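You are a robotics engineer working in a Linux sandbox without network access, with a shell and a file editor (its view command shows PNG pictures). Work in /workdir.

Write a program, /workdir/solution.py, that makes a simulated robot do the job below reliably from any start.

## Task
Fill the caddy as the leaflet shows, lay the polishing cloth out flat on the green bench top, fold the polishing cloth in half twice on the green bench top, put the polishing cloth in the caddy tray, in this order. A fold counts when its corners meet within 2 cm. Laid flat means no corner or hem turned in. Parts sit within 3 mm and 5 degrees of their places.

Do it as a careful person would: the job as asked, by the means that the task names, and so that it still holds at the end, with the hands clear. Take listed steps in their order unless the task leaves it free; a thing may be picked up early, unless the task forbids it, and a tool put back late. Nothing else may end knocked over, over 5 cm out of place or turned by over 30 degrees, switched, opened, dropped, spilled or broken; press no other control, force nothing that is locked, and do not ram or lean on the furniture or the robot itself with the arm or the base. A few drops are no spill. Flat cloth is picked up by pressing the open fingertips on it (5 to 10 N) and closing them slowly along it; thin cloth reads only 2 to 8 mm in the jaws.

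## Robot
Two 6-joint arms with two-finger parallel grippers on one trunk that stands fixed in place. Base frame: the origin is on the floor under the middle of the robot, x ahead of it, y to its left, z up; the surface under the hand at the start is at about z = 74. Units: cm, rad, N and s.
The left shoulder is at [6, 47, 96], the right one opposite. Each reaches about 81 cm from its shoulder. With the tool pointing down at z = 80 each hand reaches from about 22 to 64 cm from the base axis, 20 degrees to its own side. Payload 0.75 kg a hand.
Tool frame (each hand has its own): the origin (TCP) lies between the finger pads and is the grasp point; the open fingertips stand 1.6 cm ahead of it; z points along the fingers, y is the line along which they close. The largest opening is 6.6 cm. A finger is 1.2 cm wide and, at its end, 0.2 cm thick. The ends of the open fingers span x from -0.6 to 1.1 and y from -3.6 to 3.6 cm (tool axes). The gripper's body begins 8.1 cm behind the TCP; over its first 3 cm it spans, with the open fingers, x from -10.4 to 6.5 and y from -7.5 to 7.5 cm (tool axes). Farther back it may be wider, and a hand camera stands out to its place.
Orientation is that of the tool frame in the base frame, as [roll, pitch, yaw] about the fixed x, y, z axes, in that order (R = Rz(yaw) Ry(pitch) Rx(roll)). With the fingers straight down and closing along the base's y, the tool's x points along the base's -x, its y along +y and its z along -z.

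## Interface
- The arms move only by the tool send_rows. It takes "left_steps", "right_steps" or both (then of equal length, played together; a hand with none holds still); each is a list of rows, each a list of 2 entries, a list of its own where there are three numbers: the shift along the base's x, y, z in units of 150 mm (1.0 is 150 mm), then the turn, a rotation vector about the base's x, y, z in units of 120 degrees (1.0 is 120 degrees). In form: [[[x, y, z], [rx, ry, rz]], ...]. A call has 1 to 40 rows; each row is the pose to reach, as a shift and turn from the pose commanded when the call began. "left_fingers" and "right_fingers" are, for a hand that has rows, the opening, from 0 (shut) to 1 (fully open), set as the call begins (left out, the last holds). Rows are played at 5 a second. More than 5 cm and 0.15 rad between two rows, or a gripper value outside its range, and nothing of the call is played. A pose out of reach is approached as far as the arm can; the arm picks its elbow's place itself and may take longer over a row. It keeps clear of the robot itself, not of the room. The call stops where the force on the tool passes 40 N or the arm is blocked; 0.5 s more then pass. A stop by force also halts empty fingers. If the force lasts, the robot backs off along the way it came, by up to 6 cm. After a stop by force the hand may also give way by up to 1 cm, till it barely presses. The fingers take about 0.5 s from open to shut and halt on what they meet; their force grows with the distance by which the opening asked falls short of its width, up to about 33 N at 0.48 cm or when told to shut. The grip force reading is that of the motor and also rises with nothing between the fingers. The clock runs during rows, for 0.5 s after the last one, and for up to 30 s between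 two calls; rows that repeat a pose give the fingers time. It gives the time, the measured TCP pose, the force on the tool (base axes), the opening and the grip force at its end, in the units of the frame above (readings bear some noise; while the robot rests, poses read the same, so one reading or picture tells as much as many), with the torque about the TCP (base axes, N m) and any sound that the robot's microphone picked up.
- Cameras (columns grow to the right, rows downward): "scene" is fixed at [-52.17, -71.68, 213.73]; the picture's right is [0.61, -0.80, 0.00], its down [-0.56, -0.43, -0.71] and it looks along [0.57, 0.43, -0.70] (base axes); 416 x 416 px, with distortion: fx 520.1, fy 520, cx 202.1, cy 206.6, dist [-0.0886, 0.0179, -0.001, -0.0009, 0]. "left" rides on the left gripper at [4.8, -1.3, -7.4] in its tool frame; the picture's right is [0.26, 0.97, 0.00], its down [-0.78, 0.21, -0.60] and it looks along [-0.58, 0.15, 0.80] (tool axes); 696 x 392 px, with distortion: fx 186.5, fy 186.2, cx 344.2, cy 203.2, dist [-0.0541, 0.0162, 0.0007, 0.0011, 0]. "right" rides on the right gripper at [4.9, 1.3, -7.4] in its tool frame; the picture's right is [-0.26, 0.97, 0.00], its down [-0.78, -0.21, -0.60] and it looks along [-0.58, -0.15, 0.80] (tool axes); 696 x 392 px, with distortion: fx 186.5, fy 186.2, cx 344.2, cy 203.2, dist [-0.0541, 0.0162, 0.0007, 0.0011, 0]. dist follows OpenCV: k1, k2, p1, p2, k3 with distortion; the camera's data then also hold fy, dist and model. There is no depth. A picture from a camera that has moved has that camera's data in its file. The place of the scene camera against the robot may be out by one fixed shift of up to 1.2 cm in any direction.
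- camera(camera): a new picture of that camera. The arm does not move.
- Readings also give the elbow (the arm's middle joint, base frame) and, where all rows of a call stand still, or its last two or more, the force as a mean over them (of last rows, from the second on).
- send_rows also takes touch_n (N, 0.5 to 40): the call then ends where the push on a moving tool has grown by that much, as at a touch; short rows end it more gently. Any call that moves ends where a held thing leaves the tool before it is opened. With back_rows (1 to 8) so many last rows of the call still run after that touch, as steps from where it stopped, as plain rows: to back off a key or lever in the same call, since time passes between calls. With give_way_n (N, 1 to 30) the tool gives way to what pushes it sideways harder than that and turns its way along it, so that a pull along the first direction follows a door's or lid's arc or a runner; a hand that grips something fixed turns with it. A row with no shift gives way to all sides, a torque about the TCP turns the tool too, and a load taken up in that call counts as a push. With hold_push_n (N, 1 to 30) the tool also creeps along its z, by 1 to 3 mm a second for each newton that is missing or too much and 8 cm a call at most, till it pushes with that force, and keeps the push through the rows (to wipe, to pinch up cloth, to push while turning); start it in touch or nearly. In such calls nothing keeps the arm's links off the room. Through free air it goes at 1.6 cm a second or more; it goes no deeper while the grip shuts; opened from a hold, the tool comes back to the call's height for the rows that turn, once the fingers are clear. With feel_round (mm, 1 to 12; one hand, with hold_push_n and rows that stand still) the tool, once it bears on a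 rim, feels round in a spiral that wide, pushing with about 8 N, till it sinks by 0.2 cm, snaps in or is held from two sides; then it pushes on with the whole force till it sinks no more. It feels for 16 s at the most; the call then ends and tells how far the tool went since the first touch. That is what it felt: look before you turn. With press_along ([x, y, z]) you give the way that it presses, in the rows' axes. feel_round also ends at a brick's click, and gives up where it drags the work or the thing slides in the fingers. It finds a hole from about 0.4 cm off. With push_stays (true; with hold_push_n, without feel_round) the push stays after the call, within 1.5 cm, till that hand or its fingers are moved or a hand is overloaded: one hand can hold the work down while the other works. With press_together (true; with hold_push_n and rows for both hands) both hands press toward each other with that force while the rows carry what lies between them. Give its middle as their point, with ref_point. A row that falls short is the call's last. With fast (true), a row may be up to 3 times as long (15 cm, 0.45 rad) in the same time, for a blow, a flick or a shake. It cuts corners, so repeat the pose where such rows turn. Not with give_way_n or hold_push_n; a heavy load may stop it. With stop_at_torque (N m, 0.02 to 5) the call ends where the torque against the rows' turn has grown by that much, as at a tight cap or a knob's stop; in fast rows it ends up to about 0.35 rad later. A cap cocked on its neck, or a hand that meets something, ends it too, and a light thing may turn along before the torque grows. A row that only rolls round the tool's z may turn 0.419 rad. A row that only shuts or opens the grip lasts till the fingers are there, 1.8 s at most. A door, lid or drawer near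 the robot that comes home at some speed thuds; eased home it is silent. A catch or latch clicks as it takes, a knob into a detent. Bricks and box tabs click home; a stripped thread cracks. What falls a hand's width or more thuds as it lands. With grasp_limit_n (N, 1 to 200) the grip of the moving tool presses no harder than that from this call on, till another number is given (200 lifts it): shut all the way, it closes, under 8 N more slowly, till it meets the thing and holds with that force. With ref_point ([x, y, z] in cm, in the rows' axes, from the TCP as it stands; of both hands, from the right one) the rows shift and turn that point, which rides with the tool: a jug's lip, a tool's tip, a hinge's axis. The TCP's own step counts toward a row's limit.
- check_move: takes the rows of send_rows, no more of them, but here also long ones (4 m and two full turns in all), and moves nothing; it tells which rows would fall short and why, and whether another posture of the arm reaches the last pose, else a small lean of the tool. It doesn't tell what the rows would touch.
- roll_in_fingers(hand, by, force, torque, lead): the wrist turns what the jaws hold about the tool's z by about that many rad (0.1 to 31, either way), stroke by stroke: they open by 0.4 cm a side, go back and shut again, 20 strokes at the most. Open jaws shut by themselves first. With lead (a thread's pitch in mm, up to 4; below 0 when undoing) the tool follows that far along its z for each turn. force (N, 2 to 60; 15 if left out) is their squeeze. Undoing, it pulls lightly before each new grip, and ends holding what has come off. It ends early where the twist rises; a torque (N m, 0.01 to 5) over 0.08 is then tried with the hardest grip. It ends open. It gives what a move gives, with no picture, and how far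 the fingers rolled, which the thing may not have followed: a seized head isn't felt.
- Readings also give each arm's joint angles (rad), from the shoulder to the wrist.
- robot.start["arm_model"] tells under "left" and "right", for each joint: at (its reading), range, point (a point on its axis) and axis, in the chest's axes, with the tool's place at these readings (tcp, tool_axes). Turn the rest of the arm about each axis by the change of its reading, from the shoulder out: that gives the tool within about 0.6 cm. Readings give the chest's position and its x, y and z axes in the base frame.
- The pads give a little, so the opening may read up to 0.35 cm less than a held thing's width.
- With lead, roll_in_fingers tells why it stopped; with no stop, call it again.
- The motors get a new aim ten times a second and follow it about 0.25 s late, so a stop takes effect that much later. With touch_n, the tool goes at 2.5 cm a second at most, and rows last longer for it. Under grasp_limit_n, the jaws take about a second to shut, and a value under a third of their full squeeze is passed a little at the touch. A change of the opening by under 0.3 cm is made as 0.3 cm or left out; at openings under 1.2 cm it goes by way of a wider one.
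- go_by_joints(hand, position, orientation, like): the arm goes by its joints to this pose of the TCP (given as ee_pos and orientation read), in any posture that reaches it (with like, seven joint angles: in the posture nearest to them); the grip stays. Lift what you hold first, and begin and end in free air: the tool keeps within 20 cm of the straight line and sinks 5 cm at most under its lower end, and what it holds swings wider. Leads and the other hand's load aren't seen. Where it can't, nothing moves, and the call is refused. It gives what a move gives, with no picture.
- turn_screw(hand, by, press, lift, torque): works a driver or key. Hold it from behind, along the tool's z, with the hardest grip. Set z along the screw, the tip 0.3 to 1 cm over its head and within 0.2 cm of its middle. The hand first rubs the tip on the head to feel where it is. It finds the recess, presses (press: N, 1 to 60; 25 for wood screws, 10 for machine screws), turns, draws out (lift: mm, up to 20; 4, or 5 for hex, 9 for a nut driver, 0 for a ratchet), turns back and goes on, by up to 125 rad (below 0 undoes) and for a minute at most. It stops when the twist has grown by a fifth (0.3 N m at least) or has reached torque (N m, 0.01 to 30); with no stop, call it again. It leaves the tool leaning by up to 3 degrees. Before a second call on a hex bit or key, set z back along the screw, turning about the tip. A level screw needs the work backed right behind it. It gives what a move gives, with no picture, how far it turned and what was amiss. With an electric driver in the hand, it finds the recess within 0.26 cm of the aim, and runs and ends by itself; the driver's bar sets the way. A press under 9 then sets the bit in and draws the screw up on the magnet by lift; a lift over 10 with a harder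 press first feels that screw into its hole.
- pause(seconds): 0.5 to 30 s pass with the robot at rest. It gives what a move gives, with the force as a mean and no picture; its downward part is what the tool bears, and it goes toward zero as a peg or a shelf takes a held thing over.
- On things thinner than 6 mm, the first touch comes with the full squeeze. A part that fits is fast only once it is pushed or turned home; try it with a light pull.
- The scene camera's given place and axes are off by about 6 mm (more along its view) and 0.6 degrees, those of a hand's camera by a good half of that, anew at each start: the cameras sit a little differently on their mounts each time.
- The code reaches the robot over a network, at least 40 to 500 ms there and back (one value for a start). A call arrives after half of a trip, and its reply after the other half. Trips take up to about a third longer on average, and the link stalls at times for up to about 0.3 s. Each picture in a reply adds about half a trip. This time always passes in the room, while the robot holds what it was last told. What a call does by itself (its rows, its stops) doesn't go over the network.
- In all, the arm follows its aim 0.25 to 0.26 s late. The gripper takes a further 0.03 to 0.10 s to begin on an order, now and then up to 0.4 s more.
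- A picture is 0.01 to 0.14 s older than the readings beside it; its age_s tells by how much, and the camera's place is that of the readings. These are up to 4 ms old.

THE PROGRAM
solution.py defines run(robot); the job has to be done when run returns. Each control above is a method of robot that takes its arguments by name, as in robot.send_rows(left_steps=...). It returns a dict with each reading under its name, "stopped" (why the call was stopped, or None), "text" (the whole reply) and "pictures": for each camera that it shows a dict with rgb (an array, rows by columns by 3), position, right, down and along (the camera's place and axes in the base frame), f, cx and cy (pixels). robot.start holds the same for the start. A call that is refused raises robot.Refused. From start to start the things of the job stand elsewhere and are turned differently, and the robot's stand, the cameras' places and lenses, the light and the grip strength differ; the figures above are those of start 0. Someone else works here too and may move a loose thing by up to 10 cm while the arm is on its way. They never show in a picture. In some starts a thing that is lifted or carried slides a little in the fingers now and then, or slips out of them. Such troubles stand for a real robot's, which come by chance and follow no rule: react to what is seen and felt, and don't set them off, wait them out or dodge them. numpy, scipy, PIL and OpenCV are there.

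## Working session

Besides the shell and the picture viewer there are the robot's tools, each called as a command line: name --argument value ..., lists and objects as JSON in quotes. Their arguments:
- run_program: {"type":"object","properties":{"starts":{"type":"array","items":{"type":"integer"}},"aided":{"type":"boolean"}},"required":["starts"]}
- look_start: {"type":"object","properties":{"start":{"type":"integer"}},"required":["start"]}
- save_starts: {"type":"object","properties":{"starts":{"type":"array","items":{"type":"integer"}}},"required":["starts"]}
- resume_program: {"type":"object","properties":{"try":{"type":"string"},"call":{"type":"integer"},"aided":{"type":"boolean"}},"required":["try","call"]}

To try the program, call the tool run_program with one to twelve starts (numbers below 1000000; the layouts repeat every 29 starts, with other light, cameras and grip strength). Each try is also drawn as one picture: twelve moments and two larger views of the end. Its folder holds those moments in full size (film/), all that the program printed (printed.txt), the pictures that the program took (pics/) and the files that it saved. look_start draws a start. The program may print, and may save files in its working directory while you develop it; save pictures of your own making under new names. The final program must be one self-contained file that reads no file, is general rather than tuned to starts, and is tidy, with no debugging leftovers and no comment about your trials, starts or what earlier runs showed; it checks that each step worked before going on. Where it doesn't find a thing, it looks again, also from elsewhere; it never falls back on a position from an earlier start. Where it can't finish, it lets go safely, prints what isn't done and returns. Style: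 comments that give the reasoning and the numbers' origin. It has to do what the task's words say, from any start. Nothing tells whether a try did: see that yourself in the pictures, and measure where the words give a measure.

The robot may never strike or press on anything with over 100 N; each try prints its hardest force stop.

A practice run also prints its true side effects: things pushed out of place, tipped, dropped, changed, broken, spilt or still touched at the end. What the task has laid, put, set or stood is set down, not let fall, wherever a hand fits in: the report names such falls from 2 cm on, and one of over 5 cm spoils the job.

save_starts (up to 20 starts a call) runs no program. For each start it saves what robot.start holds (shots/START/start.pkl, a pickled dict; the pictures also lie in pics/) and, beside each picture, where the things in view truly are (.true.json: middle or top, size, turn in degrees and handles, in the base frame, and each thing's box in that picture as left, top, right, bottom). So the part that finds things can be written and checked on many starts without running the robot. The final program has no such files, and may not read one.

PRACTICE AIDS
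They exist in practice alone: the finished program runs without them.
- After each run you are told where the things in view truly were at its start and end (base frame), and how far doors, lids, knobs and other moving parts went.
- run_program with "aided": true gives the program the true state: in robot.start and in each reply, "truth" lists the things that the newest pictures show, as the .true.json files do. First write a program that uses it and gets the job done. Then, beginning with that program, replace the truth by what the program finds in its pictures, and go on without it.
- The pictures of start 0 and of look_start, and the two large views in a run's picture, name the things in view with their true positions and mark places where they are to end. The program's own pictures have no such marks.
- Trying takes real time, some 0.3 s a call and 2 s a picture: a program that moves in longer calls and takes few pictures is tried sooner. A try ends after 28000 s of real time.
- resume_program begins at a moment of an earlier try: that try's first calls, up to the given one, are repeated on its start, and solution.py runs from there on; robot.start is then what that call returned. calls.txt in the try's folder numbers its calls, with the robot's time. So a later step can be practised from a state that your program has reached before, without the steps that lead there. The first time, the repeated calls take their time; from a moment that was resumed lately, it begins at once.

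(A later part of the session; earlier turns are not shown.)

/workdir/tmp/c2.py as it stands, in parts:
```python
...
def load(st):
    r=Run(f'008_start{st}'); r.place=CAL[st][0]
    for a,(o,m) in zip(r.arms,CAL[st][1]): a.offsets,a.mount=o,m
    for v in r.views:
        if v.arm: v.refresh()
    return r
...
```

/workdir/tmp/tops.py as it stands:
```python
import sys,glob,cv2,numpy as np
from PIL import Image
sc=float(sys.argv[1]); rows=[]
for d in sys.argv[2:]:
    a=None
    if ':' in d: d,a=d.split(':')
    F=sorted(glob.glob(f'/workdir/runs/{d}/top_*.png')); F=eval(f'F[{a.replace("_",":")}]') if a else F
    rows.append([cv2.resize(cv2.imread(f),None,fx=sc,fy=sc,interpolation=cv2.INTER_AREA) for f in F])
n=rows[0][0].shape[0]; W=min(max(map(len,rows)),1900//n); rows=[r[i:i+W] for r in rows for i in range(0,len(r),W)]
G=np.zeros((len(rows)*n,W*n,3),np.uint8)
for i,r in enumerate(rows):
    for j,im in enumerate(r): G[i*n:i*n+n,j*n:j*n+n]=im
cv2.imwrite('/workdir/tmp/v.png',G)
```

View /workdir/tmp/v.png

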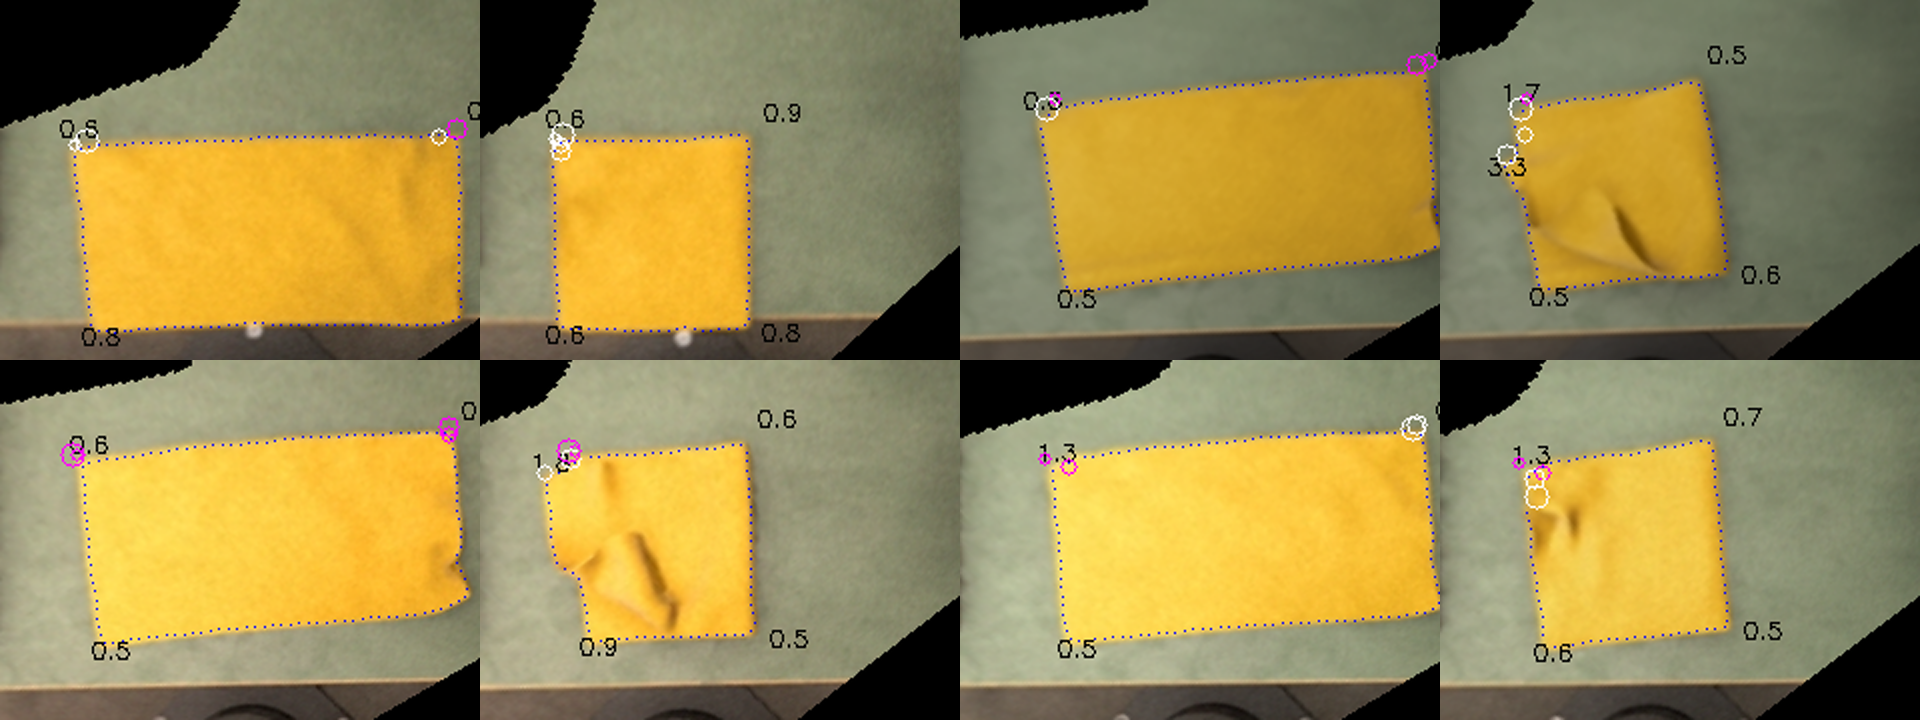

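```bash
cd /workdir; python3 tmp/tops.py 0.9 026_start483:2_7 026_start485:2_7 026_start486:2_8 026_start488:3_7 026_start489:3_7 026_start487:3_9
```

```text
(no output)
```

View /workdir/tmp/v.png

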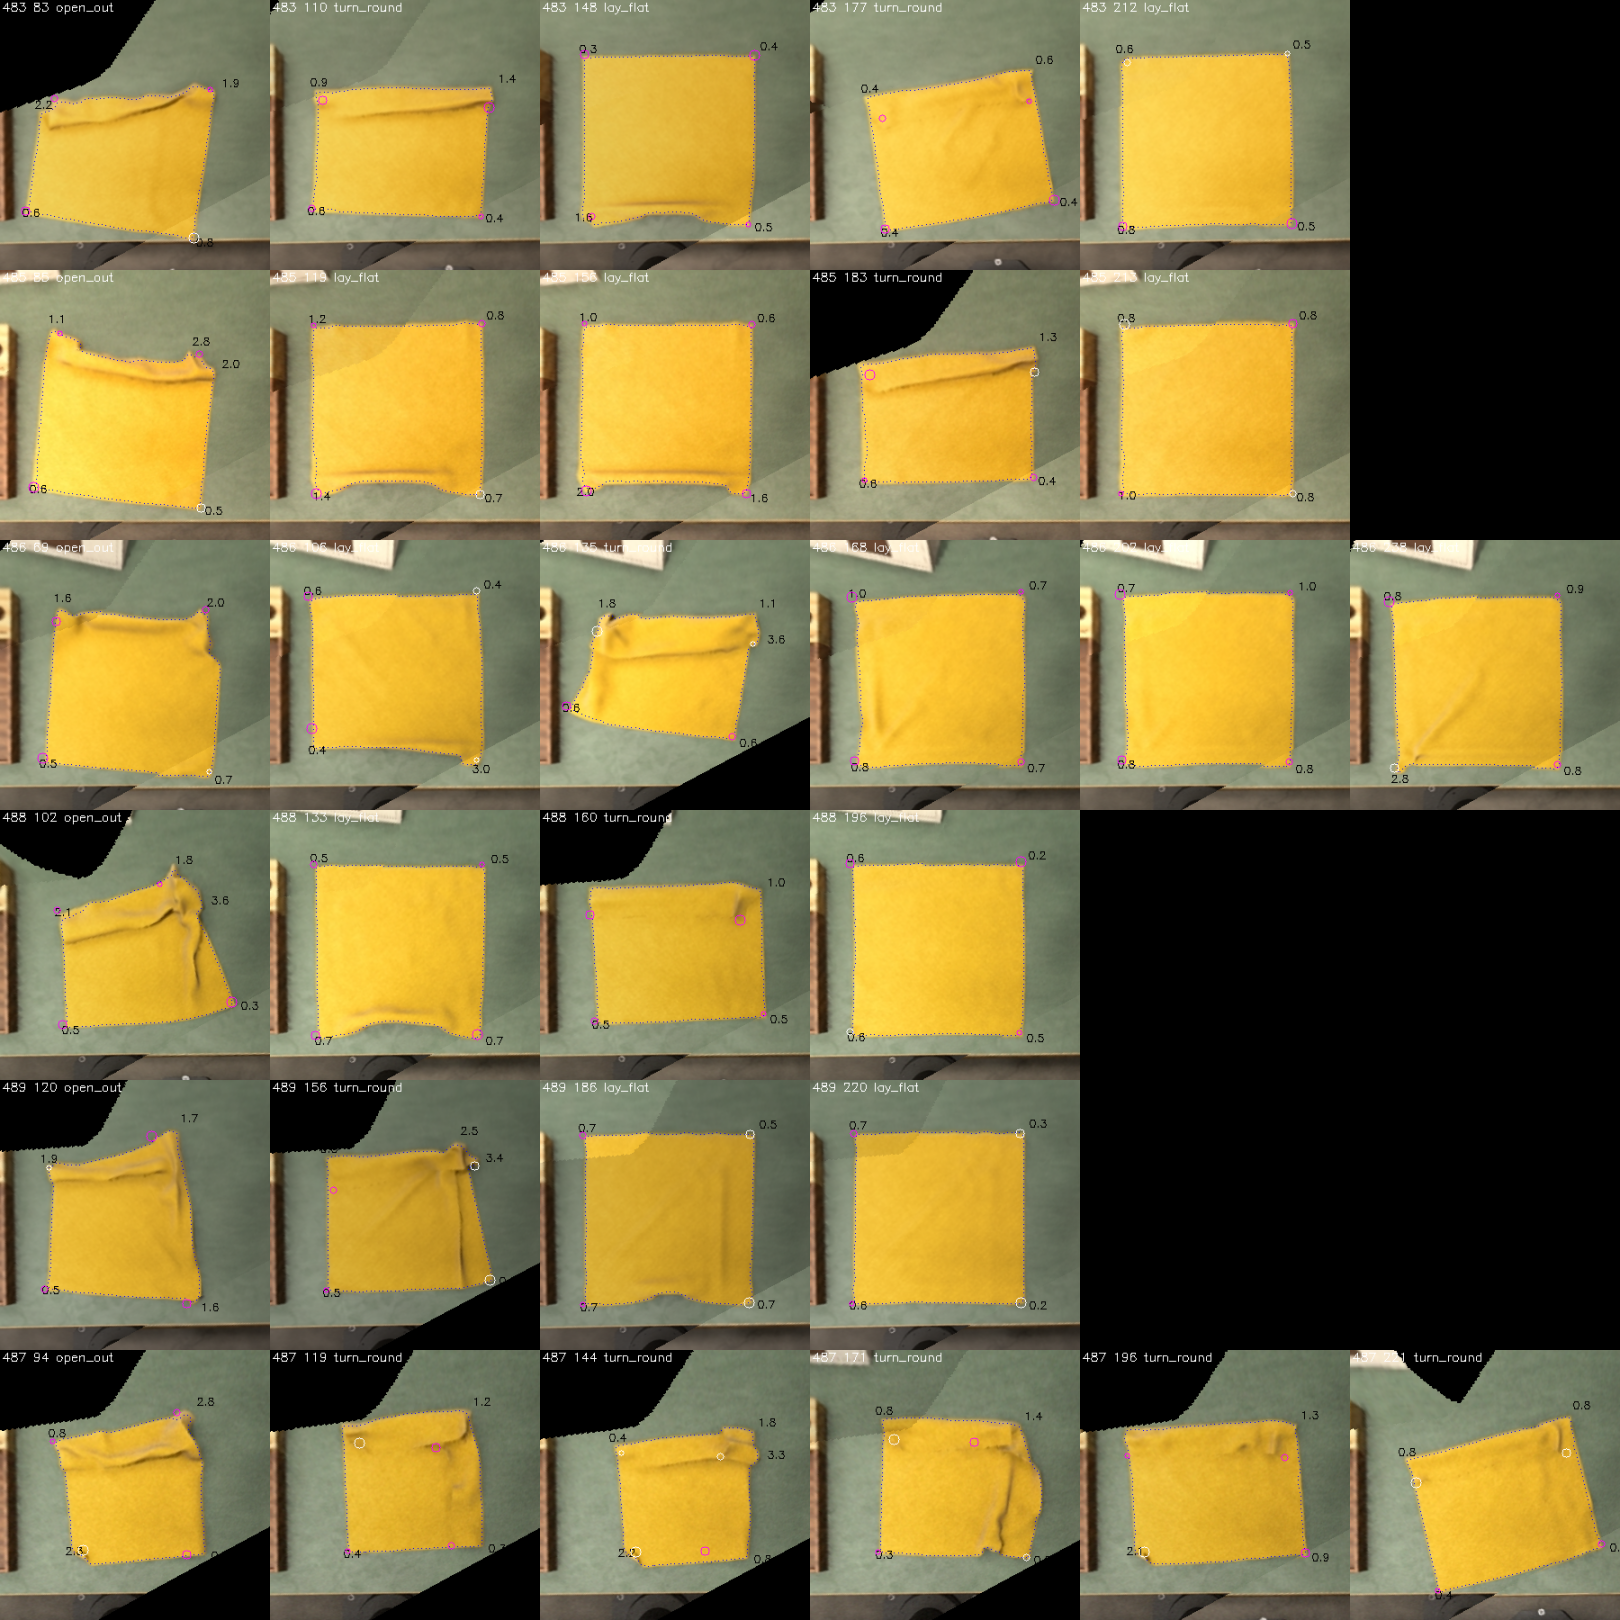

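```bash
cd /workdir; for s in 480 481 482 484 488 489 490 491; do echo "== $s"; awk '/^LOOK fold1/{f=1} f' runs/026_start$s/log.txt | grep -E "pressed|shut|  up" | cut -c1-150; done; for d in 024_start461 025_start471 025_start472 025_start477; do echo == $d;  awk '/^LOOK fold1/{f=1} f' runs/$d/log.txt | cut -c1-190; done; grep -n BITE old/*_v5.py | head -3
```

```text
== 480
  pressed [[[-0.08, 0.12, 0.16], 11.1], [[-0.05, -0.04, -0.09], 8.9]]
  shut [[[0.58, 0.29, 0.33], 0.33, 26.1], [[0.18, 0.06, -0.52], 0.2, 25.7]]
  up [0.18, 0.2] 386.2 T[[27.1,2.0,0.1],[57.1,0.8,0.1],[58.2,0.1,0.1],[27.2,1.4,0.1]] open 0.48 top 77.1
  pressed [[[-0.03, -0.08, 0.19], 11.6], [[-0.06, 0.03, -0.12], 8.4]]
  shut [[[0.01, -0.16, 0.1], 0.48, 25.4], [[0.45, 0.33, -0.48], 0.3, 25.7]]
  up [0.24, 0.29] 428.8 T[[42.2,0.6,0.5],[45.4,-0.2,0.1],[49.6,-9.6,0.1],[41.5,-14.9,0.2]] open 0.32 top 78.3
== 481
  pressed [[[-0.02, -0.03, -0.1], 11.4], [[0.0, -0.1, 0.41], 8.5]]
  shut [[[0.35, -0.13, -0.34], 0.22, 33.0], [[0.11, 0.1, -0.26], 0.22, 33.2]]
  up [0.22, 0.17] 429.7 T[[56.9,0.6,0.4],[30.8,1.8,0.5],[27.5,0.0,0.4],[58.6,-0.9,0.1]] open 0.47 top 77.1
  pressed [[[0.1, -0.07, -0.17], 10.2], [[0.02, -0.03, 0.32], 15.1]]
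  shut [[[-0.08, -0.51, -0.21], 0.31, 33.7], [[-0.2, 0.7, -0.1], 0.36, 32.5]]
  up [0.31, 0.34] 472.8 T[[44.1,0.9,0.1],[37.3,2.2,0.1],[41.6,-8.7,0.3],[47.6,-8.5,0.7]] open 0.3 top 79.1
== 482
  pressed [[[-0.05, 0.17, 0.09], 9.0], [[0.07, 0.12, 0.19], 9.5]]
  shut [[[0.01, 0.29, 0.21], 0.41, 19.8], [[0.37, 0.21, -0.24], 0.18, 19.8]]
  up [0.18, 0.18] 366.5 T[[56.8,-0.3,0.8],[26.4,1.4,0.3],[25.9,-0.1,0.3],[57.0,-0.7,0.6]] open 0.48 top 77.1
  pressed [[[-0.05, 0.14, 0.17], 6.9], [[-0.01, 0.02, 0.14], 9.3]]
  shut [[[0.02, -0.11, 0.03], 0.15, 20.1], [[0.01, 0.11, -0.32], 0.81, 6.4]]
  up [0.15, 0.3] 413.3 T[[47.6,-0.6,0.1],[42.3,-0.5,0.1],[46.1,-8.2,0.2],[50.8,-11.0,0.6]] open 0.32 top 78.5
== 484
  pressed [[[0.02, -0.14, -0.19], 12.6], [[-0.0, 0.11, 0.12], 10.4]]
  shut [[[0.1, -0.31, -0.28], 3.23, 0.0], [[-0.0, 0.09, -0.11], 0.19, 33.2]]
  up [3.26, 0.19] 401.9 T[[27.8,-2.6,0.1],[26.7,-4.2,0.1],[58.2,-4.3,0.1],[58.5,-4.6,0.5]] open 0.48 top 77.9
  pressed [[[0.2, 0.15, -0.2], 13.2]]
  shut [[[0.41, -0.1, -0.21], 0.17, 33.2]]
  up [0.14] 414.5 T[[28.3,-2.5,0.1],[26.9,-4.1,0.1],[58.1,-4.4,0.1],[57.9,-4.2,0.5]] open 0.47 top 78.1
  pressed [[[0.04, -0.01, -0.19], 10.2], [[0.09, 0.15, 0.07], 12.7]]
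  shut [[[0.09, -0.29, -0.41], 0.17, 32.7], [[-0.08, 0.56, -0.01], 0.34, 33.2]]
  up [0.17, 0.32] 461.2 T[[41.4,-4.3,0.3],[39.6,-16.5,0.1],[49.9,-14.0,0.1],[44.2,-3.5,0.2]] open 0.31 top 79.3
== 488
  pressed [[[-0.09, -0.01, 0.09], 9.8], [[0.09, 0.01, 0.1], 10.1]]
  shut [[[0.48, -0.06, 0.19], 0.18, 25.5], [[0.36, 0.23, -0.4], 0.2, 25.9]]
  up [0.18, 0.2] 549.6 T[[57.5,0.9,0.1],[26.4,0.7,0.2],[27.2,2.0,0.1],[56.8,1.3,0.1]] open 0.49 top 76.7
  pressed [[[-0.09, -0.06, 0.15], 10.8], [[-0.02, 0.01, 0.09], 10.1]]
  shut [[[0.36, -0.31, -0.1], 0.22, 25.1], [[0.3, 0.1, -0.33], 0.35, 25.9]]
  up [0.22, 0.26] 595.2 T[[51.0,-11.5,0.1],[42.3,-13.6,0.6],[39.7,-0.5,0.1],[44.0,1.0,0.1]] open 0.32 top 78.0
== 489
  pressed [[[-0.12, 0.05, 0.03], 10.6], [[0.0, -0.03, 0.2], 10.4]]
  shut [[[0.44, -0.1, 0.29], 0.25, 33.2], [[0.17, 0.18, -0.22], 0.18, 32.8]]
  up [0.25, 0.18] 549.5 T[[27.6,0.9,0.6],[31.2,3.6,0.3],[55.6,1.8,0.5],[56.6,1.4,0.1]] open 0.47 top 77.1
  pressed [[[0.02, 0.09, 0.06], 9.9], [[-0.07, 0.12, 0.2], 8.3]]
  shut [[[0.23, -0.53, 0.04], 0.29, 32.8], [[0.06, 0.49, 0.08], 0.2, 32.2]]
  up [0.29, 0.2] 589.2 T[[42.8,1.5,0.1],[37.9,3.7,1.4],[44.7,2.3,0.4],[45.8,1.8,0.1]] open 0.28 top 78.1
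== 490
  pressed [[[0.01, 0.15, 0.03], 10.4], [[0.06, -0.06, 0.11], 10.3]]
  shut [[[0.24, 0.09, 0.1], 0.42, 33.0], [[0.24, 0.14, -0.3], 0.19, 33.1]]
  up [0.21, 0.19] 402.4 T[[27.0,1.3,1.8],[57.0,0.1,0.5],[57.7,-0.3,0.6],[27.2,0.5,0.1]] open 0.47 top 77.1
  pressed [[[-0.02, -0.07, 0.06], 10.9], [[0.18, -0.08, 0.12], 9.3]]
  shut [[[-0.09, -0.84, 0.01], 0.34, 33.2], [[0.17, 0.25, -0.12], 0.19, 32.7]]
  up [0.36, 0.19] 445.7 T[[39.2,1.7,0.1],[45.0,2.4,0.5],[45.8,2.0,0.6],[39.4,-0.9,0.4]] open 0.29 top 78.0
== 491
  pressed [[[0.2, -0.06, 0.27], 10.6], [[0.04, 0.02, 0.21], 10.6]]
  shut [[[0.54, -0.31, 0.4], 0.18, 32.0], [[0.18, 0.16, -0.46], 0.0, 24.4]]
  up [0.18, 0.0] 413.9 T[[56.5,-1.6,0.1],[25.8,-1.6,0.1],[26.3,-1.4,0.5],[55.7,-1.1,0.1]] open 0.49 top 75.6
  pressed [[[-0.01, -0.04, 0.24], 8.7]]
  shut [[[0.41, 0.11, 0.01], 0.18, 31.7]]
  up [0.18] 426.0 T[[56.2,-2.0,0.1],[25.6,-1.8,0.1],[26.2,-1.6,0.5],[55.3,-1.4,0.1]] open 0.48 top 76.4
  pressed [[[0.06, -0.06, 0.33], 8.4], [[-0.11, 0.0, 0.17], 12.1]]
  shut [[[0.09, -0.11, 0.12], 0.0, 25.1], [[0.41, 0.49, 0.32], 0.36, 31.8]]
  up [0.0, 0.33] 473.1 T[[50.7,-14.8,0.1],[41.0,-16.2,0.1],[42.4,-3.4,0.1],[41.6,-2.4,0.1]] open 0.31 top 78.7
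  pressed [[[-0.15, -0.03, 0.33], 10.8]]
  shut [[[0.1, -0.42, 0.09], 0.0, 24.8]]
  up [0.0] 485.1 T[[50.6,-14.7,0.1],[41.0,-16.3,0.1],[42.3,-3.4,0.1],[41.1,-2.3,0.1]] open 0.31 top 78.8
  pressed [[[-0.04, 0.23, 0.28], 8.8]]
  shut [[[-0.02, 0.2, -0.07], 0.0, 24.5]]
  up [0.0] 498.3 T[[50.6,-14.7,0.1],[41.0,-16.3,0.1],[42.3,-3.4,0.1],[41.1,-2.3,0.1]] open 0.31 top 78.9
== 024_start461
LOOK fold1 182 438.9 1 0.5 [15.49, 30.66, 15.67, 32.14] 0.61 T[[39.6,1.4,0.8],[40.3,-28.9,1.2],[40.9,-30.4,0.1],[39.9,0.4,1.0]] open 0.5 top 75.8
  hover right 184 [0.2, 0.2] 0.8899999856948853 yaw [0.0, 0.0, 0.0] c1 [-7.5, -1.5]
  pressed [[[-0.04, -0.05, 0.11], 8.1]]
  shut [[[0.15, -0.01, 0.21], 0.59, 26.4]]
  up [0.25] 452.7 T[[39.7,1.1,0.8],[39.7,-29.8,1.4],[39.8,-31.1,0.5],[40.1,0.3,0.9]] open 0.5 top 77.7
  dip 0.15 0.0
  dip 0.12 0.0
  dip 0.1 0.0
  dip 0.07 0.0
  dip 0.05 0.0
  dip 0.02 0.0
  dip -0.0 0.0
  dip -0.03 0.0
  dip -0.05 0.0
  over [0.09, -0.05, 0.13] 0.25 T[[39.7,1.2,0.8],[39.1,0.5,1.2],[38.4,0.5,2.9],[40.1,0.4,0.8]] open 0.27 top 76.9
  dip -0.05 0.0
  dip -0.05 0.0
  dip -0.05 0.0
  open T[[39.9,1.5,0.5],[39.4,0.9,0.7],[39.0,0.9,1.7],[40.3,0.8,0.7]] open 0.27 top 75.8
LOOK fold2 197 466.1 1 0.26 [15.78, 15.84, 16.0, 16.34] 0.44 T[[40.0,1.5,0.4],[39.5,0.9,0.6],[39.1,0.9,1.7],[40.3,0.8,0.6]] open 0.26 top 75.8
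  hover left 200 [0.4, 0.0] 0.9200000166893005 yaw [2.0, 0.0, -0.0] c2 [-6.7, 0.5]
  pressed [[[-0.08, 0.28, 0.03], 9.6]]
  shut [[[0.28, 0.03, 0.41], 0.36, 26.0]]
  up [0.32] 483.2 T[[39.4,2.0,0.5],[39.4,1.3,1.3],[39.2,0.7,3.5],[40.0,0.8,0.9]] open 0.26 top 77.5
  dip 0.25 0.0
  dip 0.25 0.0
  over tray 0.32 T[[46.3,13.3,17.6],[46.3,12.6,17.8],[47.5,10.9,18.5],[49.5,6.7,1.2]] open 0.13 top 94.8
  placed T[[46.9,26.6,0.7],[46.8,26.2,0.9],[47.2,26.0,2.0],[50.2,10.8,2.3]] open 0.3 top 80.3
END 212 504.6 T[[46.9,26.6,0.7],[47.0,26.3,0.9],[47.3,25.9,1.7],[50.2,10.8,2.0]] open 0.3 top 80.2
== 025_start471
LOOK fold1 188 468.3 1 0.5 [15.41, 31.26, 15.62, 32.43] 0.94 T[[43.4,-0.2,0.1],[46.6,-31.4,0.1],[46.2,-30.4,0.3],[42.7,0.5,0.9]] open 0.51 top 76.0
  hover right 190 [0.0, -0.2] 0.9300000071525574 yaw [4.0, 0.0, 0.0] c2 [-7.9, -1.5]
  pressed [[[-0.04, -0.02, 0.26], 9.3]]
  shut [[[0.19, -0.25, 0.48], 0.43, 33.2]]
  up [0.23] 484.2 T[[43.4,-0.2,0.1],[45.7,-31.8,0.9],[45.4,-30.8,0.9],[42.8,0.4,0.9]] open 0.5 top 77.2
  over [0.65, -0.29, 0.41] 0.23 T[[43.4,-0.2,0.1],[41.5,-0.4,1.2],[38.8,1.0,1.8],[42.8,0.4,0.9]] open 0.26 top 77.9
  open T[[43.5,0.3,0.1],[41.3,-0.1,0.9],[39.1,2.0,0.5],[42.7,0.9,0.8]] open 0.27 top 77.6
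LOOK fold2 204 499.0 1 0.26 [15.11, 15.92, 15.92, 16.62] 1.04 T[[43.4,0.5,0.1],[40.5,0.5,0.8],[38.7,2.1,0.5],[42.6,1.0,0.7]] open 0.27 top 77.6
  hover left 207 [0.4, -0.4] 0.8899999856948853 yaw [-85.0, 8.0, 0.0] c2 [-10.0, -11.0]
  pressed [[[0.08, -0.12, -0.27], 11.8]]
  shut [[[-0.25, -0.62, -0.5], 0.2, 32.6]]
  up [0.2] 520.0 T[[43.4,0.5,0.1],[40.2,0.9,0.8],[39.1,2.5,0.5],[42.7,1.0,0.7]] open 0.26 top 77.7
  over tray 0.2 T[[47.9,2.9,0.1],[47.9,24.4,6.6],[47.8,26.6,7.5],[47.7,4.0,0.1]] open 0.21 top 96.2
  placed T[[47.3,3.4,0.1],[45.6,24.9,0.7],[43.5,27.0,0.8],[47.5,4.9,0.1]] open 0.28 top 79.3
END 220 541.0 T[[47.3,3.4,0.1],[45.8,24.9,0.7],[43.7,27.0,0.9],[47.5,4.9,0.1]] open 0.31 top 79.2
== 025_start472
LOOK fold1 295 624.2 1 0.48 [15.29, 30.57, 15.31, 31.13] 0.74 T[[43.7,1.3,0.3],[45.4,-29.7,0.3],[46.1,-29.8,0.1],[43.8,1.5,0.1]] open 0.5 top 75.7
  hover right 297 [0.0, 0.0] 0.9399999976158142 yaw [4.0, 0.0, 0.0] c1 [-6.9, -0.9]
  pressed [[[-0.16, -0.08, 0.0], 6.2]]
  shut [[[-0.14, -0.04, 0.06], 0.46, 24.3]]
  up [0.22] 638.2 T[[43.9,-0.4,0.3],[43.8,-31.2,0.7],[44.7,-31.5,0.1],[44.0,0.1,0.1]] open 0.48 top 77.9
  over [0.23, -0.08, 0.06] 0.23 T[[44.0,-0.3,0.3],[42.0,1.6,2.3],[43.5,-0.2,1.2],[44.1,0.1,0.1]] open 0.25 top 77.6
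  open T[[44.0,-0.3,0.3],[42.2,2.1,1.3],[43.5,0.1,0.9],[44.1,0.2,0.1]] open 0.26 top 77.6
LOOK fold2 311 651.4 1 0.25 [15.79, 13.28, 15.61, 18.19] 1.89 T[[44.0,-0.3,0.3],[42.3,2.3,0.9],[43.5,0.1,0.8],[44.1,0.2,0.1]] open 0.26 top 77.7
  hover left 314 [0.2, -0.8] 0.8199999928474426 yaw [-87.0, 8.0, -0.0] c2 [-14.7, -9.4]
  pressed [[[0.21, -0.35, 0.01], 14.3]]
  shut [[[-0.37, -0.73, -0.25], 0.21, 24.2]]
  up [0.21] 670.3 T[[44.2,-0.4,0.3],[42.8,2.2,0.9],[43.6,0.5,0.7],[44.1,0.0,0.1]] open 0.25 top 77.6
  over tray 0.21 T[[45.6,6.0,0.1],[46.3,23.6,4.1],[47.5,22.9,5.0],[45.4,6.3,1.1]] open 0.19 top 95.6
  placed T[[46.7,7.0,0.2],[44.9,24.4,0.7],[46.9,23.9,0.9],[45.4,7.2,0.6]] open 0.24 top 79.8
END 328 689.5 T[[46.5,6.8,0.1],[44.9,24.4,0.7],[47.0,23.9,0.7],[45.3,7.2,0.6]] open 0.25 top 79.7
== 025_start477
LOOK fold1 267 620.0 1 0.49 [15.28, 31.09, 15.56, 31.0] 0.87 T[[43.5,0.6,0.1],[42.7,-1.3,0.1],[46.2,-30.4,0.6],[45.9,-30.0,0.7]] open 0.5 top 75.5
  hover right 269 [0.2, 0.2] 0.8999999761581421 yaw [5.0, 0.0, 0.0] c3 [-7.3, -1.3]
  pressed [[[-0.02, -0.01, -0.0], 10.3]]
  shut [[[0.42, 0.29, 0.08], 0.24, 33.3]]
  up [0.24] 632.4 T[[43.5,0.5,0.1],[42.7,-1.3,0.1],[44.8,-31.0,0.7],[45.0,-30.6,0.5]] open 0.49 top 78.7
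  over [0.97, -0.43, -0.14] 0.24 T[[43.6,0.6,0.1],[42.7,-1.3,0.1],[42.0,-0.3,2.1],[40.8,-0.9,0.4]] open 0.26 top 77.3
  open T[[43.1,1.1,0.1],[42.3,-0.9,0.1],[41.6,-0.3,2.8],[40.2,-0.4,0.4]] open 0.26 top 77.3
LOOK fold2 281 646.1 1 0.25 [15.16, 15.36, 15.54, 16.01] 0.72 T[[43.1,1.1,0.1],[42.3,-0.9,0.1],[41.7,-0.2,2.8],[40.2,-0.4,0.4]] open 0.26 top 77.3
  hover left 284 [0.4, 0.0] 0.8999999761581421 yaw [-84.0, 8.0, -0.0] c3 [-11.3, -8.4]
  pressed [[[0.12, 0.02, 0.17], 10.7]]
  shut [[[-0.28, -0.73, 0.49], 0.23, 33.3]]
  up [0.2] 664.3 T[[43.7,1.2,0.1],[42.7,-0.7,0.1],[42.5,0.1,2.7],[40.9,-0.1,0.4]] open 0.25 top 77.2
  over tray 0.16 T[[46.8,17.5,1.0],[46.7,15.6,1.9],[50.3,24.0,3.2],[49.6,23.9,2.5]] open 0.12 top 93.0
  placed T[[46.9,17.4,0.7],[46.0,15.8,0.8],[48.5,22.6,3.7],[48.9,23.7,3.0]] open 0.2 top 79.5
END 297 683.8 T[[46.9,17.4,0.7],[46.0,15.7,0.9],[48.9,22.8,3.7],[49.3,23.8,3.2]] open 0.21 top 79.4
old/j_hands_v5.py:9:BITE = SCOOP / 2 - 0.7                # of a scoop, whose outer fingertip starts 0.7 cm beside the edge
old/l_fold_v5.py:54:        way, radius = unit(strip), norm(strip) / 2 - BITE - 0.15
old/l_fold_v5.py:78:        way, length = rot_z(turn) @ pinch.across, norm(depth) - BITE
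```

```bash
cd /workdir; cat tmp/e15.py; cat tmp/mock5.py | head -60; cat build.sh; python3 -c "
import pickle,numpy as np
c=pickle.load(open('runs/026_start482/cal.pkl','rb')); print([[(np.round(o,5).tolist(),np.round(m,5).tolist()) for o,m in c[0]],np.round(c[1],4).tolist()])"; sed -n 112,120p runs/026_start482/calls.txt | cut -c1-150; awk '/^FLAT/{f=1} f' runs/026_start482/log.txt | head -20 | cut -c1-200
```

```text
def experiment(w,F):
    robot=w.rig.robot; L,R=F.left,F.right; V=VARIANTS[RUN]; say('VARIANT',V)
    F.near=F.spot(43,9.5,0); O=F.look('strip'); C=O.quadrangle()[0]; W=V['w']
    s,t=[C[a]+(C[b]-C[a])*V['at'] for a,b in((1,0),(2,3))]; inward=unit(t-s); yaw=heading(inward)+np.pi/2
    p=Pinch(R,s,inward,s+inward*(W/2-.7),yaw,W)
    shift,fit=O.shift_in(F.hover(p),s,10.0); p=p.moved(s+shift); t=t+shift; say('hover',shift,fit,true_cloth(F))
    grab(F,p,V['steps'],V['scoop'],V['dip']); F.rig.look(R)
    w.go(L,aimed(F.spot(42,9,6),26,-1.2,55),opening=0)
    d=W-.7; a,b=at_height(p.tip+inward*d,74),at_height(t-inward*d,74); n=norm(b-a)/2
    arc=lambda angles:{R:[((a+b)/2-inward*n*np.cos(D(x))+UP*(.8+V['high']*n*np.sin(D(x))),yaw) for x in angles]}
    for angles in((25,50),(70,90),(110,135),(160,180)): F.carry(arc(angles),7); say('arc',angles[-1],true_cloth(F)); F.rig.look(L)
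    F.rig.move(R,F.scene.raised(R,(R.goal[0]+inward*1.5,R.goal[1]),0),opening=4,speed=6,hold=2); say('open',true_cloth(F)); F.rig.move(R,F.scene.raised(R,R.goal,9),speed=8); F.rig.look(L)
    F.near=F.spot(52,9.5,0); O=F.look('fold2')
VARIANTS={21:dict(w=4.5,at=.5,steps=4,scoop=1.3,dip=.1,high=.85),22:dict(w=4.5,at=.5,steps=1,scoop=0,dip=.17,high=.85)}
def main(robot):
    experiment(*resumed(robot,CAL,19))
CAL= ([([-0.0023486753794561073, 0.0010860294569617686, -0.0018900278634394684, 0.013543292002141437, -0.011733874400469422, 0.03410910575148171], [0.1664448769513981, 0.035861713983877296, 0.09968020740503516, 0.0009926825012909395, -0.0011750435885987257, -0.0005368675959064664]), ([-0.0031736136015563516, -0.0012268610748137857, 0.0022134295630879676, -0.009195965340202145, 0.007552682052873376, -0.004541689292733761], [-0.3718599517324862, 0.08883952383522696, 0.35935850408577047, 0.0012742944508937672, -0.00486594676358744, -0.0002987485150444486])], [44.53900592338215, 18.853030160566632, 0.00390563584216327])
from mock import *
import mock, dev
class M2(Mock):
    hang=None
    def send_rows(s,**k):
        before=dict(s.w); r=Mock.send_rows(s,**k)
        for n,a in s.arms.items():
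            if k.get(n+'_fingers')==0 and s.hang and norm((a.pose[0]-HANG)[:2])<9: s.w[n]=.17
            if k.get(n+'_fingers')==0 and before[n] in(.06,.17): s.w[n]=before[n]
        return s.reply()
    def camera(s,camera):
        if camera=='scene' or not s.hang or abs(s.arms[camera].pose[1][2,2])>.1: return Mock.camera(s,camera)
        pic=dict(START0['pictures'][camera]); a=s.arms[camera]; a.width=s.w[camera]; v=View(pic,a); im=np.zeros((392,696,3),np.uint8); im[:]=(130,150,125)
        L=s.hang[0]; P=tips_of(s.arms["left" if camera=="right" else "right"].pose)+np.array([[0,0,0],[1,1,-L],[6,2,13-L],[-5,-4,13-L],[0,3,13-L],[1,-2,13-L]]); u=v.project(np.linspace(P[:,None],P[None],8).reshape(-1,3),spread=30); u=u[u[:,0]>-9e3]
        cv2.fillConvexPoly(im,cv2.convexHull(u.astype(np.int32)),(135,100,10)); pic['rgb']=im
        return dict(pictures={camera:pic})
mock.Mock=M2; Mock=M2.__mro__[1]
QUIET[0]='-v' not in sys.argv
ALL='-f' not in sys.argv
def stage(n): print('--',n,round(m.t))
for cy in map(int,[a for a in sys.argv[1:] if a[0]!='-']):
    print('=====',cy); m,w,F=setup(cy); e=F.edge
    def tri(*a): m.poly=poly((29,e-1),(29,e-41),(52,e-21))
    hooked(m,F,'lay_triangle',tri)
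    def nxt(*a):
        if len(m.hang)>1: m.hang=m.hang[1:]
    hooked(m,F,'pass_on',nxt)
    for hang in([37],[28,41])[:3*ALL]:
        m.hang=hang; m.poly=poly((47,cy-42),(40,cy-49),(38,cy-58),(50,cy-63),(56,cy-53),(53,cy-48))
        stage('open_out'); t=time.time(); O=F.look('x'); F.open_out(O); print('cpu',time.time()-t)
    m.hang=None
    for v in[("scoop",4.5,.7,0,.17),("scoop",3.6,.8,1.0,.17),("pleat",4,-1,0,0),'turn'][:4*ALL]:
      for P in (poly((29,e-1),(29,e-32.5),(55,e-30),(55,e-3)),poly((33,e-5),(27.1,e-36),(55,e-37),(55,e-8)))+((poly((34,e-1),(28,e-7),(24,e-32),(55,e-32),(55,e-2)),poly((30,e-12),(30,e-31),(55,e-32),(55,e-8))) if v=='turn' else ()):
        stage(v); m.poly=P; O=F.look('a')
        if v!='turn': dev.HOLDS[0]=v
        try: (F.turn_round if v=='turn' else F.lay_flat)(O,F.near_corners(O))
        except Trouble as t: print('TROUBLE',t); F.let_go()
    stage('fold1'); m.poly=rect(28.5,60,e,e-31.5); O=F.look('f'); F.fold_once(O); y=e-1.1
    for b in(0,2):
        dev.BRUSH[0]=b; stage('fold2'); m.poly=rect(29.2,45,y,y-31.5); O=F.look('1'); F.fold_again(O)
    for x in(27.5,31):
        stage('tray'); m.poly=rect(x,x+15.8,y,y-15.7); O=F.look('2'); F.put_in_tray(O); stage('end')
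#!/bin/sh
cat src/[a-z]_*.py src/dbg.py "$1" > solution.py && python3 -m py_compile solution.py && (python3 -m pyflakes solution.py 2>/dev/null | head)
[[([-0.00255, -0.00234, 0.00928, -0.03808, 0.01309, 0.04958], [-0.08832, 0.22305, -0.02794, -0.00614, -0.00121, -0.00085]), ([0.01649, -0.00275, -0.00483, -0.01813, -0.0139, 0.0219], [0.21473, 0.11439, 0.1387, 0.00138, 0.00067, 0.0002])], [44.1882, 19.6898, 0.0124]]
112 281.1 s send_rows
113 281.2 s camera
114 283.4 s send_rows
115 283.6 s camera
116 286.6 s send_rows
117 286.8 s camera
118 292.5 s send_rows
119 292.6 s camera
120 297.6 s send_rows
FLAT 117 286.6
  sighted right 119 [0.4, -0.2] [0.8, 0.0] -0.2 [0.9300000071525574, 0.9800000190734863] [44.02, -26.48, 74.2] 0.0
  sighted left 121 [0.2, 0.0] [1.0, -0.2] 0.0 [0.949999988079071, 0.9399999976158142] [43.81, 1.89, 74.2] 8.02
   level [-0.37, 0.14]
   level [-0.34, 0.14]
   level [-0.34, 0.14]
   level [-0.02, 0.14]
  pressed [[[0.14, -0.32, 0.1], 8.0], [[0.04, -0.03, 0.17], 10.1]]
  shut [[[-0.01, -0.45, 0.12], 0.63, 3.7], [[0.09, -0.07, 0.18], 0.26, 10.3]]
  up [0.22, 0.26] 314.5 T[[58.6,-27.2,0.1],[57.9,3.9,0.3],[30.2,3.3,0.1],[31.0,-28.1,0.1]] open 0.88 top 76.9
  hang 320.7 [0.0, 0.0] 28.56 T[[57.5,3.6,1.7],[26.2,3.8,2.9],[26.0,3.4,3.2],[57.3,3.4,1.2]] open 0.07 top 92.7
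  laid T[[57.7,1.2,0.8],[26.6,0.6,0.3],[26.4,-0.7,0.3],[57.8,0.9,0.6]] open 0.45 top 77.2
LOOK fold1 140 343.4 2 0.5 [31.22, 15.09, 31.89, 15.58] 0.64 T[[57.2,-0.2,0.9],[26.1,1.5,0.3],[25.8,-0.1,0.3],[57.3,-0.4,0.6]] open 0.51 top 75.5
  scoop 0.51 [[41.73, -1.0, 74.2], [40.7, -13.26, 74.2]] 2.58
  sighted right 142 [3.4, -0.2] [0.8, -0.2] -0.07 [0.9300000071525574, 0.9300000071525574] [40.7, -13.26, 74.2] 0.0
  sighted left 144 [4.0, 0.0] [1.2, -0.2] -0.18 [0.9100000262260437, 0.8999999761581421] [41.73, -1.0, 74.2] 0.0
  pressed [[[-0.05, 0.17, 0.09], 9.0], [[0.07, 0.12, 0.19], 9.5]]
  shut [[[0.01, 0.29, 0.21], 0.41, 19.8], [[0.37, 0.21, -0.24], 0.18, 19.8]]
  up [0.18, 0.18] 366.5 T[[56.8,-0.3,0.8],[26.4,1.4,0.3],[25.9,-0.1,0.3],[57.0,-0.7,0.6]] open 0.48 top 77.1
  hang 371.3 [0.0, 0.0] 12.56 T[[54.8,-0.1,4.6],[47.6,-1.1,4.0],[45.8,-7.3,0.1],[54.2,-8.2,0.1]] open 0.19 top 92.7
```

```bash
cd /workdir; cat tmp/mock.py; cat src/b_view.py | head -90
```

```text
import sys; sys.path.insert(0,'/workdir/tmp')
from dev import *
import warnings; warnings.simplefilter('ignore')
os.makedirs('/tmp/mock',exist_ok=True); os.chdir('/tmp/mock')
import dev
exec(open('/workdir/src/dbg.py').read(),dev.__dict__)
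from dev import *
QUIET=[False]
def say(*a):
    if not QUIET[0]: print(*[dev._f(x) for x in a])
dev.say=say
class Mock:
    Refused=RuntimeError
    def __init__(s):
        s.start=START0; s.arms={n:Arm(n,START0) for n in('left','right')}; s.t=0; s.poly=None; s.minq4=9; s.on=None; s.w={'left':6.6,'right':6.6}; s.scene=None; s.gap=99
    def reply(s):
        r=dict(stopped=None,text='',time_s=s.t,truth=[dict(name='care caddy',centre=[44.3,s.scene.caddy[1],75],yaw=-90),dict(name='polishing',own_corners=s.poly[:4].tolist(),lies_open=1,top_z=74)] if s.poly is not None else [])
        for n,a in s.arms.items():
            p,R=a.pose; r.update({n+'_ee_pos':p,n+'_orientation':Rotation.from_matrix(R).as_euler('xyz'),n+'_joint angles':np.insert(a.q,2,0),n+'_gripper_width':s.w[n],n+'_grip_force':20,n+'_force':[0,0,9]})
        return r
    def send_rows(s,**k):
        base={}; msgs={}
        for n,a in s.arms.items():
            if n+'_fingers' in k: s.w[n]=k[n+'_fingers']*6.6 or (.2 if a.pose[0][2]<79 or s.w[n]==.2 else 0)
            if n+'_steps' in k: base[n]=a.pose; rows=len(k[n+'_steps']); assert rows<=40
        def warn(key,v,*a):
            if key not in msgs or v<msgs[key][0]: msgs[key]=(round(v,1),*a)
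        for i in range(rows):
            for n,(p,R) in base.items():
                a=s.arms[n]; d,r=k[n+'_steps'][i]
                q=a.inverse((p+np.array(d)*15,rot_of(np.array(r)*D(120))@R),a.q)
                if q is None: warn('unreachable '+n,0,p+np.array(d)*15); continue
                if np.abs(q-a.q).max()>.45: warn('jump '+n,-np.abs(q-a.q).max(),a.q,q,a.pose[0])
                if (q<a.limits[:,0]+.03).any() or (q>a.limits[:,1]-.03).any(): warn('limit '+n,0,q)
                a.q=q
                if s.scene:
                    b=hand_balls(s.w[n]); g=s.scene.clearance([a.pose],b[b[:,2]<-3])[0]
                    if g<1: warn('gap '+n,g,a.pose[0])
            b=hand_balls(3); A=[x.pose[0]+b[:,:3]@x.pose[1].T for x in s.arms.values()]; g=(norm(A[0][:,None]-A[1])-b[:,3]-b[:,3:]).min()
            if g<2: warn('hands',g,a.pose[0])
        for key,v in msgs.items(): print('  MOCK',key,*v)
        s.t+=rows/5+.7; return s.reply()
    def camera(s,camera):
        pic=dict(START0['pictures'][camera])
        if camera!='scene':
            a=s.arms[camera]; a.width=s.w[camera]; v=View(pic,a); im=np.zeros((392,696,3),np.uint8); im[:]=(130,150,125)
            u=v.project(np.linspace(s.poly,np.roll(s.poly,-1,0),30).transpose(1,0,2).reshape(-1,3),spread=30); u=u[u[:,0]>-9e3]
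            if len(u): cv2.fillPoly(im,[(u*16).astype(np.int32)],(235,180,40),cv2.LINE_AA,4)
            pic['rgb']=im
        return dict(pictures={camera:pic})
def poly(*p): return np.c_[np.array(p,float),np.full(len(p),74.1)]
def rect(x0,x1,y0,y1): return poly((x0,y0),(x0,y1),(x1,y1),(x1,y0))
def setup(cy):
    m=Mock(); w=Workplace(Spy(m))
    for a in w.rig.arms: a.friction*=0
    w.scene=m.scene=Scene(w.rig.arms,np.array([44.3,cy,0])); w.scene.front=24.8; w.scene.leaflet=np.array([67,cy,0.])
    for b in w.scene.bottles: b.base,b.axis=w.scene.hole(b),UP
    w.park(w.right); return m,w,Folding(w)
def hooked(m,F,name,after):
    f=getattr(F,name)
    def g(*a,**k):
        r=f(*a,**k); after(*a); return r
    setattr(F,name,g)
if __name__=='__main__':
  for cy in map(int,sys.argv[1:]):
    print('=====',cy); m,w,F=setup(cy); e=F.edge
    def apex(ways):
        if list(ways)==[F.right] and m.w['left']==.2: m.poly=poly((34,e-25),(50,e-38),(57,e-30),(48,e-2))
    hooked(m,F,'release',apex)
    for P in (poly((47,cy-42),(40,cy-49),(38,cy-58),(50,cy-63),(56,cy-53),(53,cy-48)), poly((32,e-4),(37,e-19),(60,e-32),(64,e-29),(61,e-15),(46,e+.5)),poly((36,e-8),(41,e-23),(60,e-32),(65,e-29),(64,e-19),(50,e-3.5)),poly((28,e),(28,e-31),(59,e-31),(59,e-6),(52,e))):
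        m.poly=P; t=time.time(); O=F.look('x'); t1=time.time(); F.spread_more(O,0); print('cpu',t1-t,time.time()-t1)
    F.release=lambda *a:Handling.release(F,*a)
    m.poly=rect(27,58.5,e,e-31.5); O=F.look('f'); F.fold_once(O,O.quadrangle()[0])
    m.poly=rect(29.3,45,e,e-31.5); O=F.look('1'); C=O.quadrangle()[0]; F.fold_again(O,C,6); F.flip(O,C)
    for P in (rect(27.5,43.3,e,e-16),rect(29.3,45,e-2,e-18)):
        m.poly=P; O=F.look('2'); F.put_in_tray(O,O.quadrangle()[0]); print(m.t)


# ---------------------------------------------------------------- pictures

BENCH_GREEN = (0.89, 1.0, 0.85)       # the bench's red, green and blue in an average picture


def finger_hull(grow=0.0):
    """Corners of one finger in tool axes, with y measured outward from its inner face.

    A wedge with a round hump on the camera's side, triangulated from the hand cameras.
    """
    hump = [(2.0 + 0.9 * np.cos(a), y, -5.1 + 0.9 * np.sin(a))
            for a in np.radians([-40, 0, 30, 60, 90]) for y in (0.0, 2.5)]
    rest = [(x, y, TIP) for x in (-0.6, 0.9) for y in (0.0, 0.25)] + [
        (x, y, z) for x, z in ((-2.0, -5.6), (2.2, -6.6), (0.0, -7.5)) for y in (0.0, 2.6)]
    corners = np.array(hump + rest)
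    return corners + grow * np.sign(corners - [0.2, 0.1, -3.0])


def colours_of(rgb):
    """Hue in degrees, saturation from 0 to 1 and value from 0 to 255, with the cast taken out.

    The bench is in every picture, so its green serves as the reference for the white balance.
    """
    smooth = cv2.GaussianBlur(rgb, (0, 0), 0.7)
    hue, sat, val = cv2.split(cv2.cvtColor(smooth, cv2.COLOR_RGB2HSV))
    bench = (hue > 62) & (hue < 170) & (sat > 0.08) & (sat < 0.3) & (val > 90) & (val < 240)
    if bench.sum() > 3000:
        smooth *= np.median(smooth[bench][:, 1:2] / smooth[bench], axis=0) * np.float32(BENCH_GREEN)
    return cv2.split(cv2.cvtColor(smooth, cv2.COLOR_RGB2HSV))


def ramp(values, zero, one):
    return np.clip((values - zero) / (one - zero), 0, 1)


class View:
    """One picture, and where its camera truly was as far as the calibration knows."""

    def __init__(self, picture, arm=None):
        self.rgb = np.asarray(picture["rgb"], np.float32)
        self.size = np.array(self.rgb.shape[1::-1])
        self.focal = np.array([picture["f"], picture.get("fy", picture["f"])], float)
        self.centre = np.array([picture["cx"], picture["cy"]], float)
        self.dist = np.array(picture.get("dist", np.zeros(5)), float)
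        self.arm = arm
        self.pose = given_pose(picture)
        self.hue, self.sat, self.val = colours_of(self.rgb)
        self.cache = {}
        self.free = np.ones(self.rgb.shape[:2], np.float32)      # 0 where the fingers hide things
        if arm:
            self.q, self.width = arm.q.copy(), arm.width
            self.refresh()

    def refresh(self):
        """Take up the arm's present calibration."""
        self.pose = self.arm.camera(self.q)
        p, rot = self.arm.forward(self.q + self.arm.offsets)
        self.free[:], self.cache = 1, {}
        for side in (1, -1):
            corners = p + ((finger_hull(0.12) + [0, self.width / 2, 0]) * [1, side, 1]) @ rot.T
            # Points along the edges too, as the corners next to the lens leave the picture.
            shares = np.linspace(0, 1, 12)[:, None, None, None]
            pixels = self.project(corners * shares + corners[:, None] * (1 - shares), spread=20)
            pixels = pixels[pixels[..., 0] > -9e3]
            cv2.fillConvexPoly(self.free, cv2.convexHull(pixels.astype(np.int32)), 0)

    def project(self, points, pose=None, spread=6.0):
        """Pixels of points; far outside for those behind the camera or beyond its lens model."""
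        p, rot = pose or self.pose
        c = (np.asarray(points, float) - p) @ rot
        x, y = np.moveaxis(c[..., :2] / np.maximum(c[..., 2:], 1e-3), -1, 0)
        r2 = x * x + y * y
        k1, k2, p1, p2, _ = self.dist
        gain = 1 + k1 * np.minimum(r2, 6) + k2 * np.minimum(r2, 6) ** 2
        pixels = np.stack([x * gain + 2 * p1 * x * y + p2 * (r2 + 2 * x * x),
                           y * gain + 2 * p2 * x * y + p1 * (r2 + 2 * y * y)], -1)
        pixels = pixels * self.focal + self.centre
        pixels[(r2 > spread) | (c[..., 2] < 0.3)] = -1e4
        return pixels

    def rays(self, pixels):
        pixels = np.asarray(pixels, float)
        lens = np.array([[self.focal[0], 0, self.centre[0]], [0, self.focal[1], self.centre[1]],
                         [0, 0, 1]])
        xy = cv2.undistortPointsIter(pixels.reshape(-1, 1, 2), lens, self.dist, None, None,
                                     (3, 30, 1e-6)).reshape(-1, 2)
        return unit(np.c_[xy, np.ones(len(xy))] @ self.pose[1].T).reshape(*pixels.shape[:-1], 3)
```

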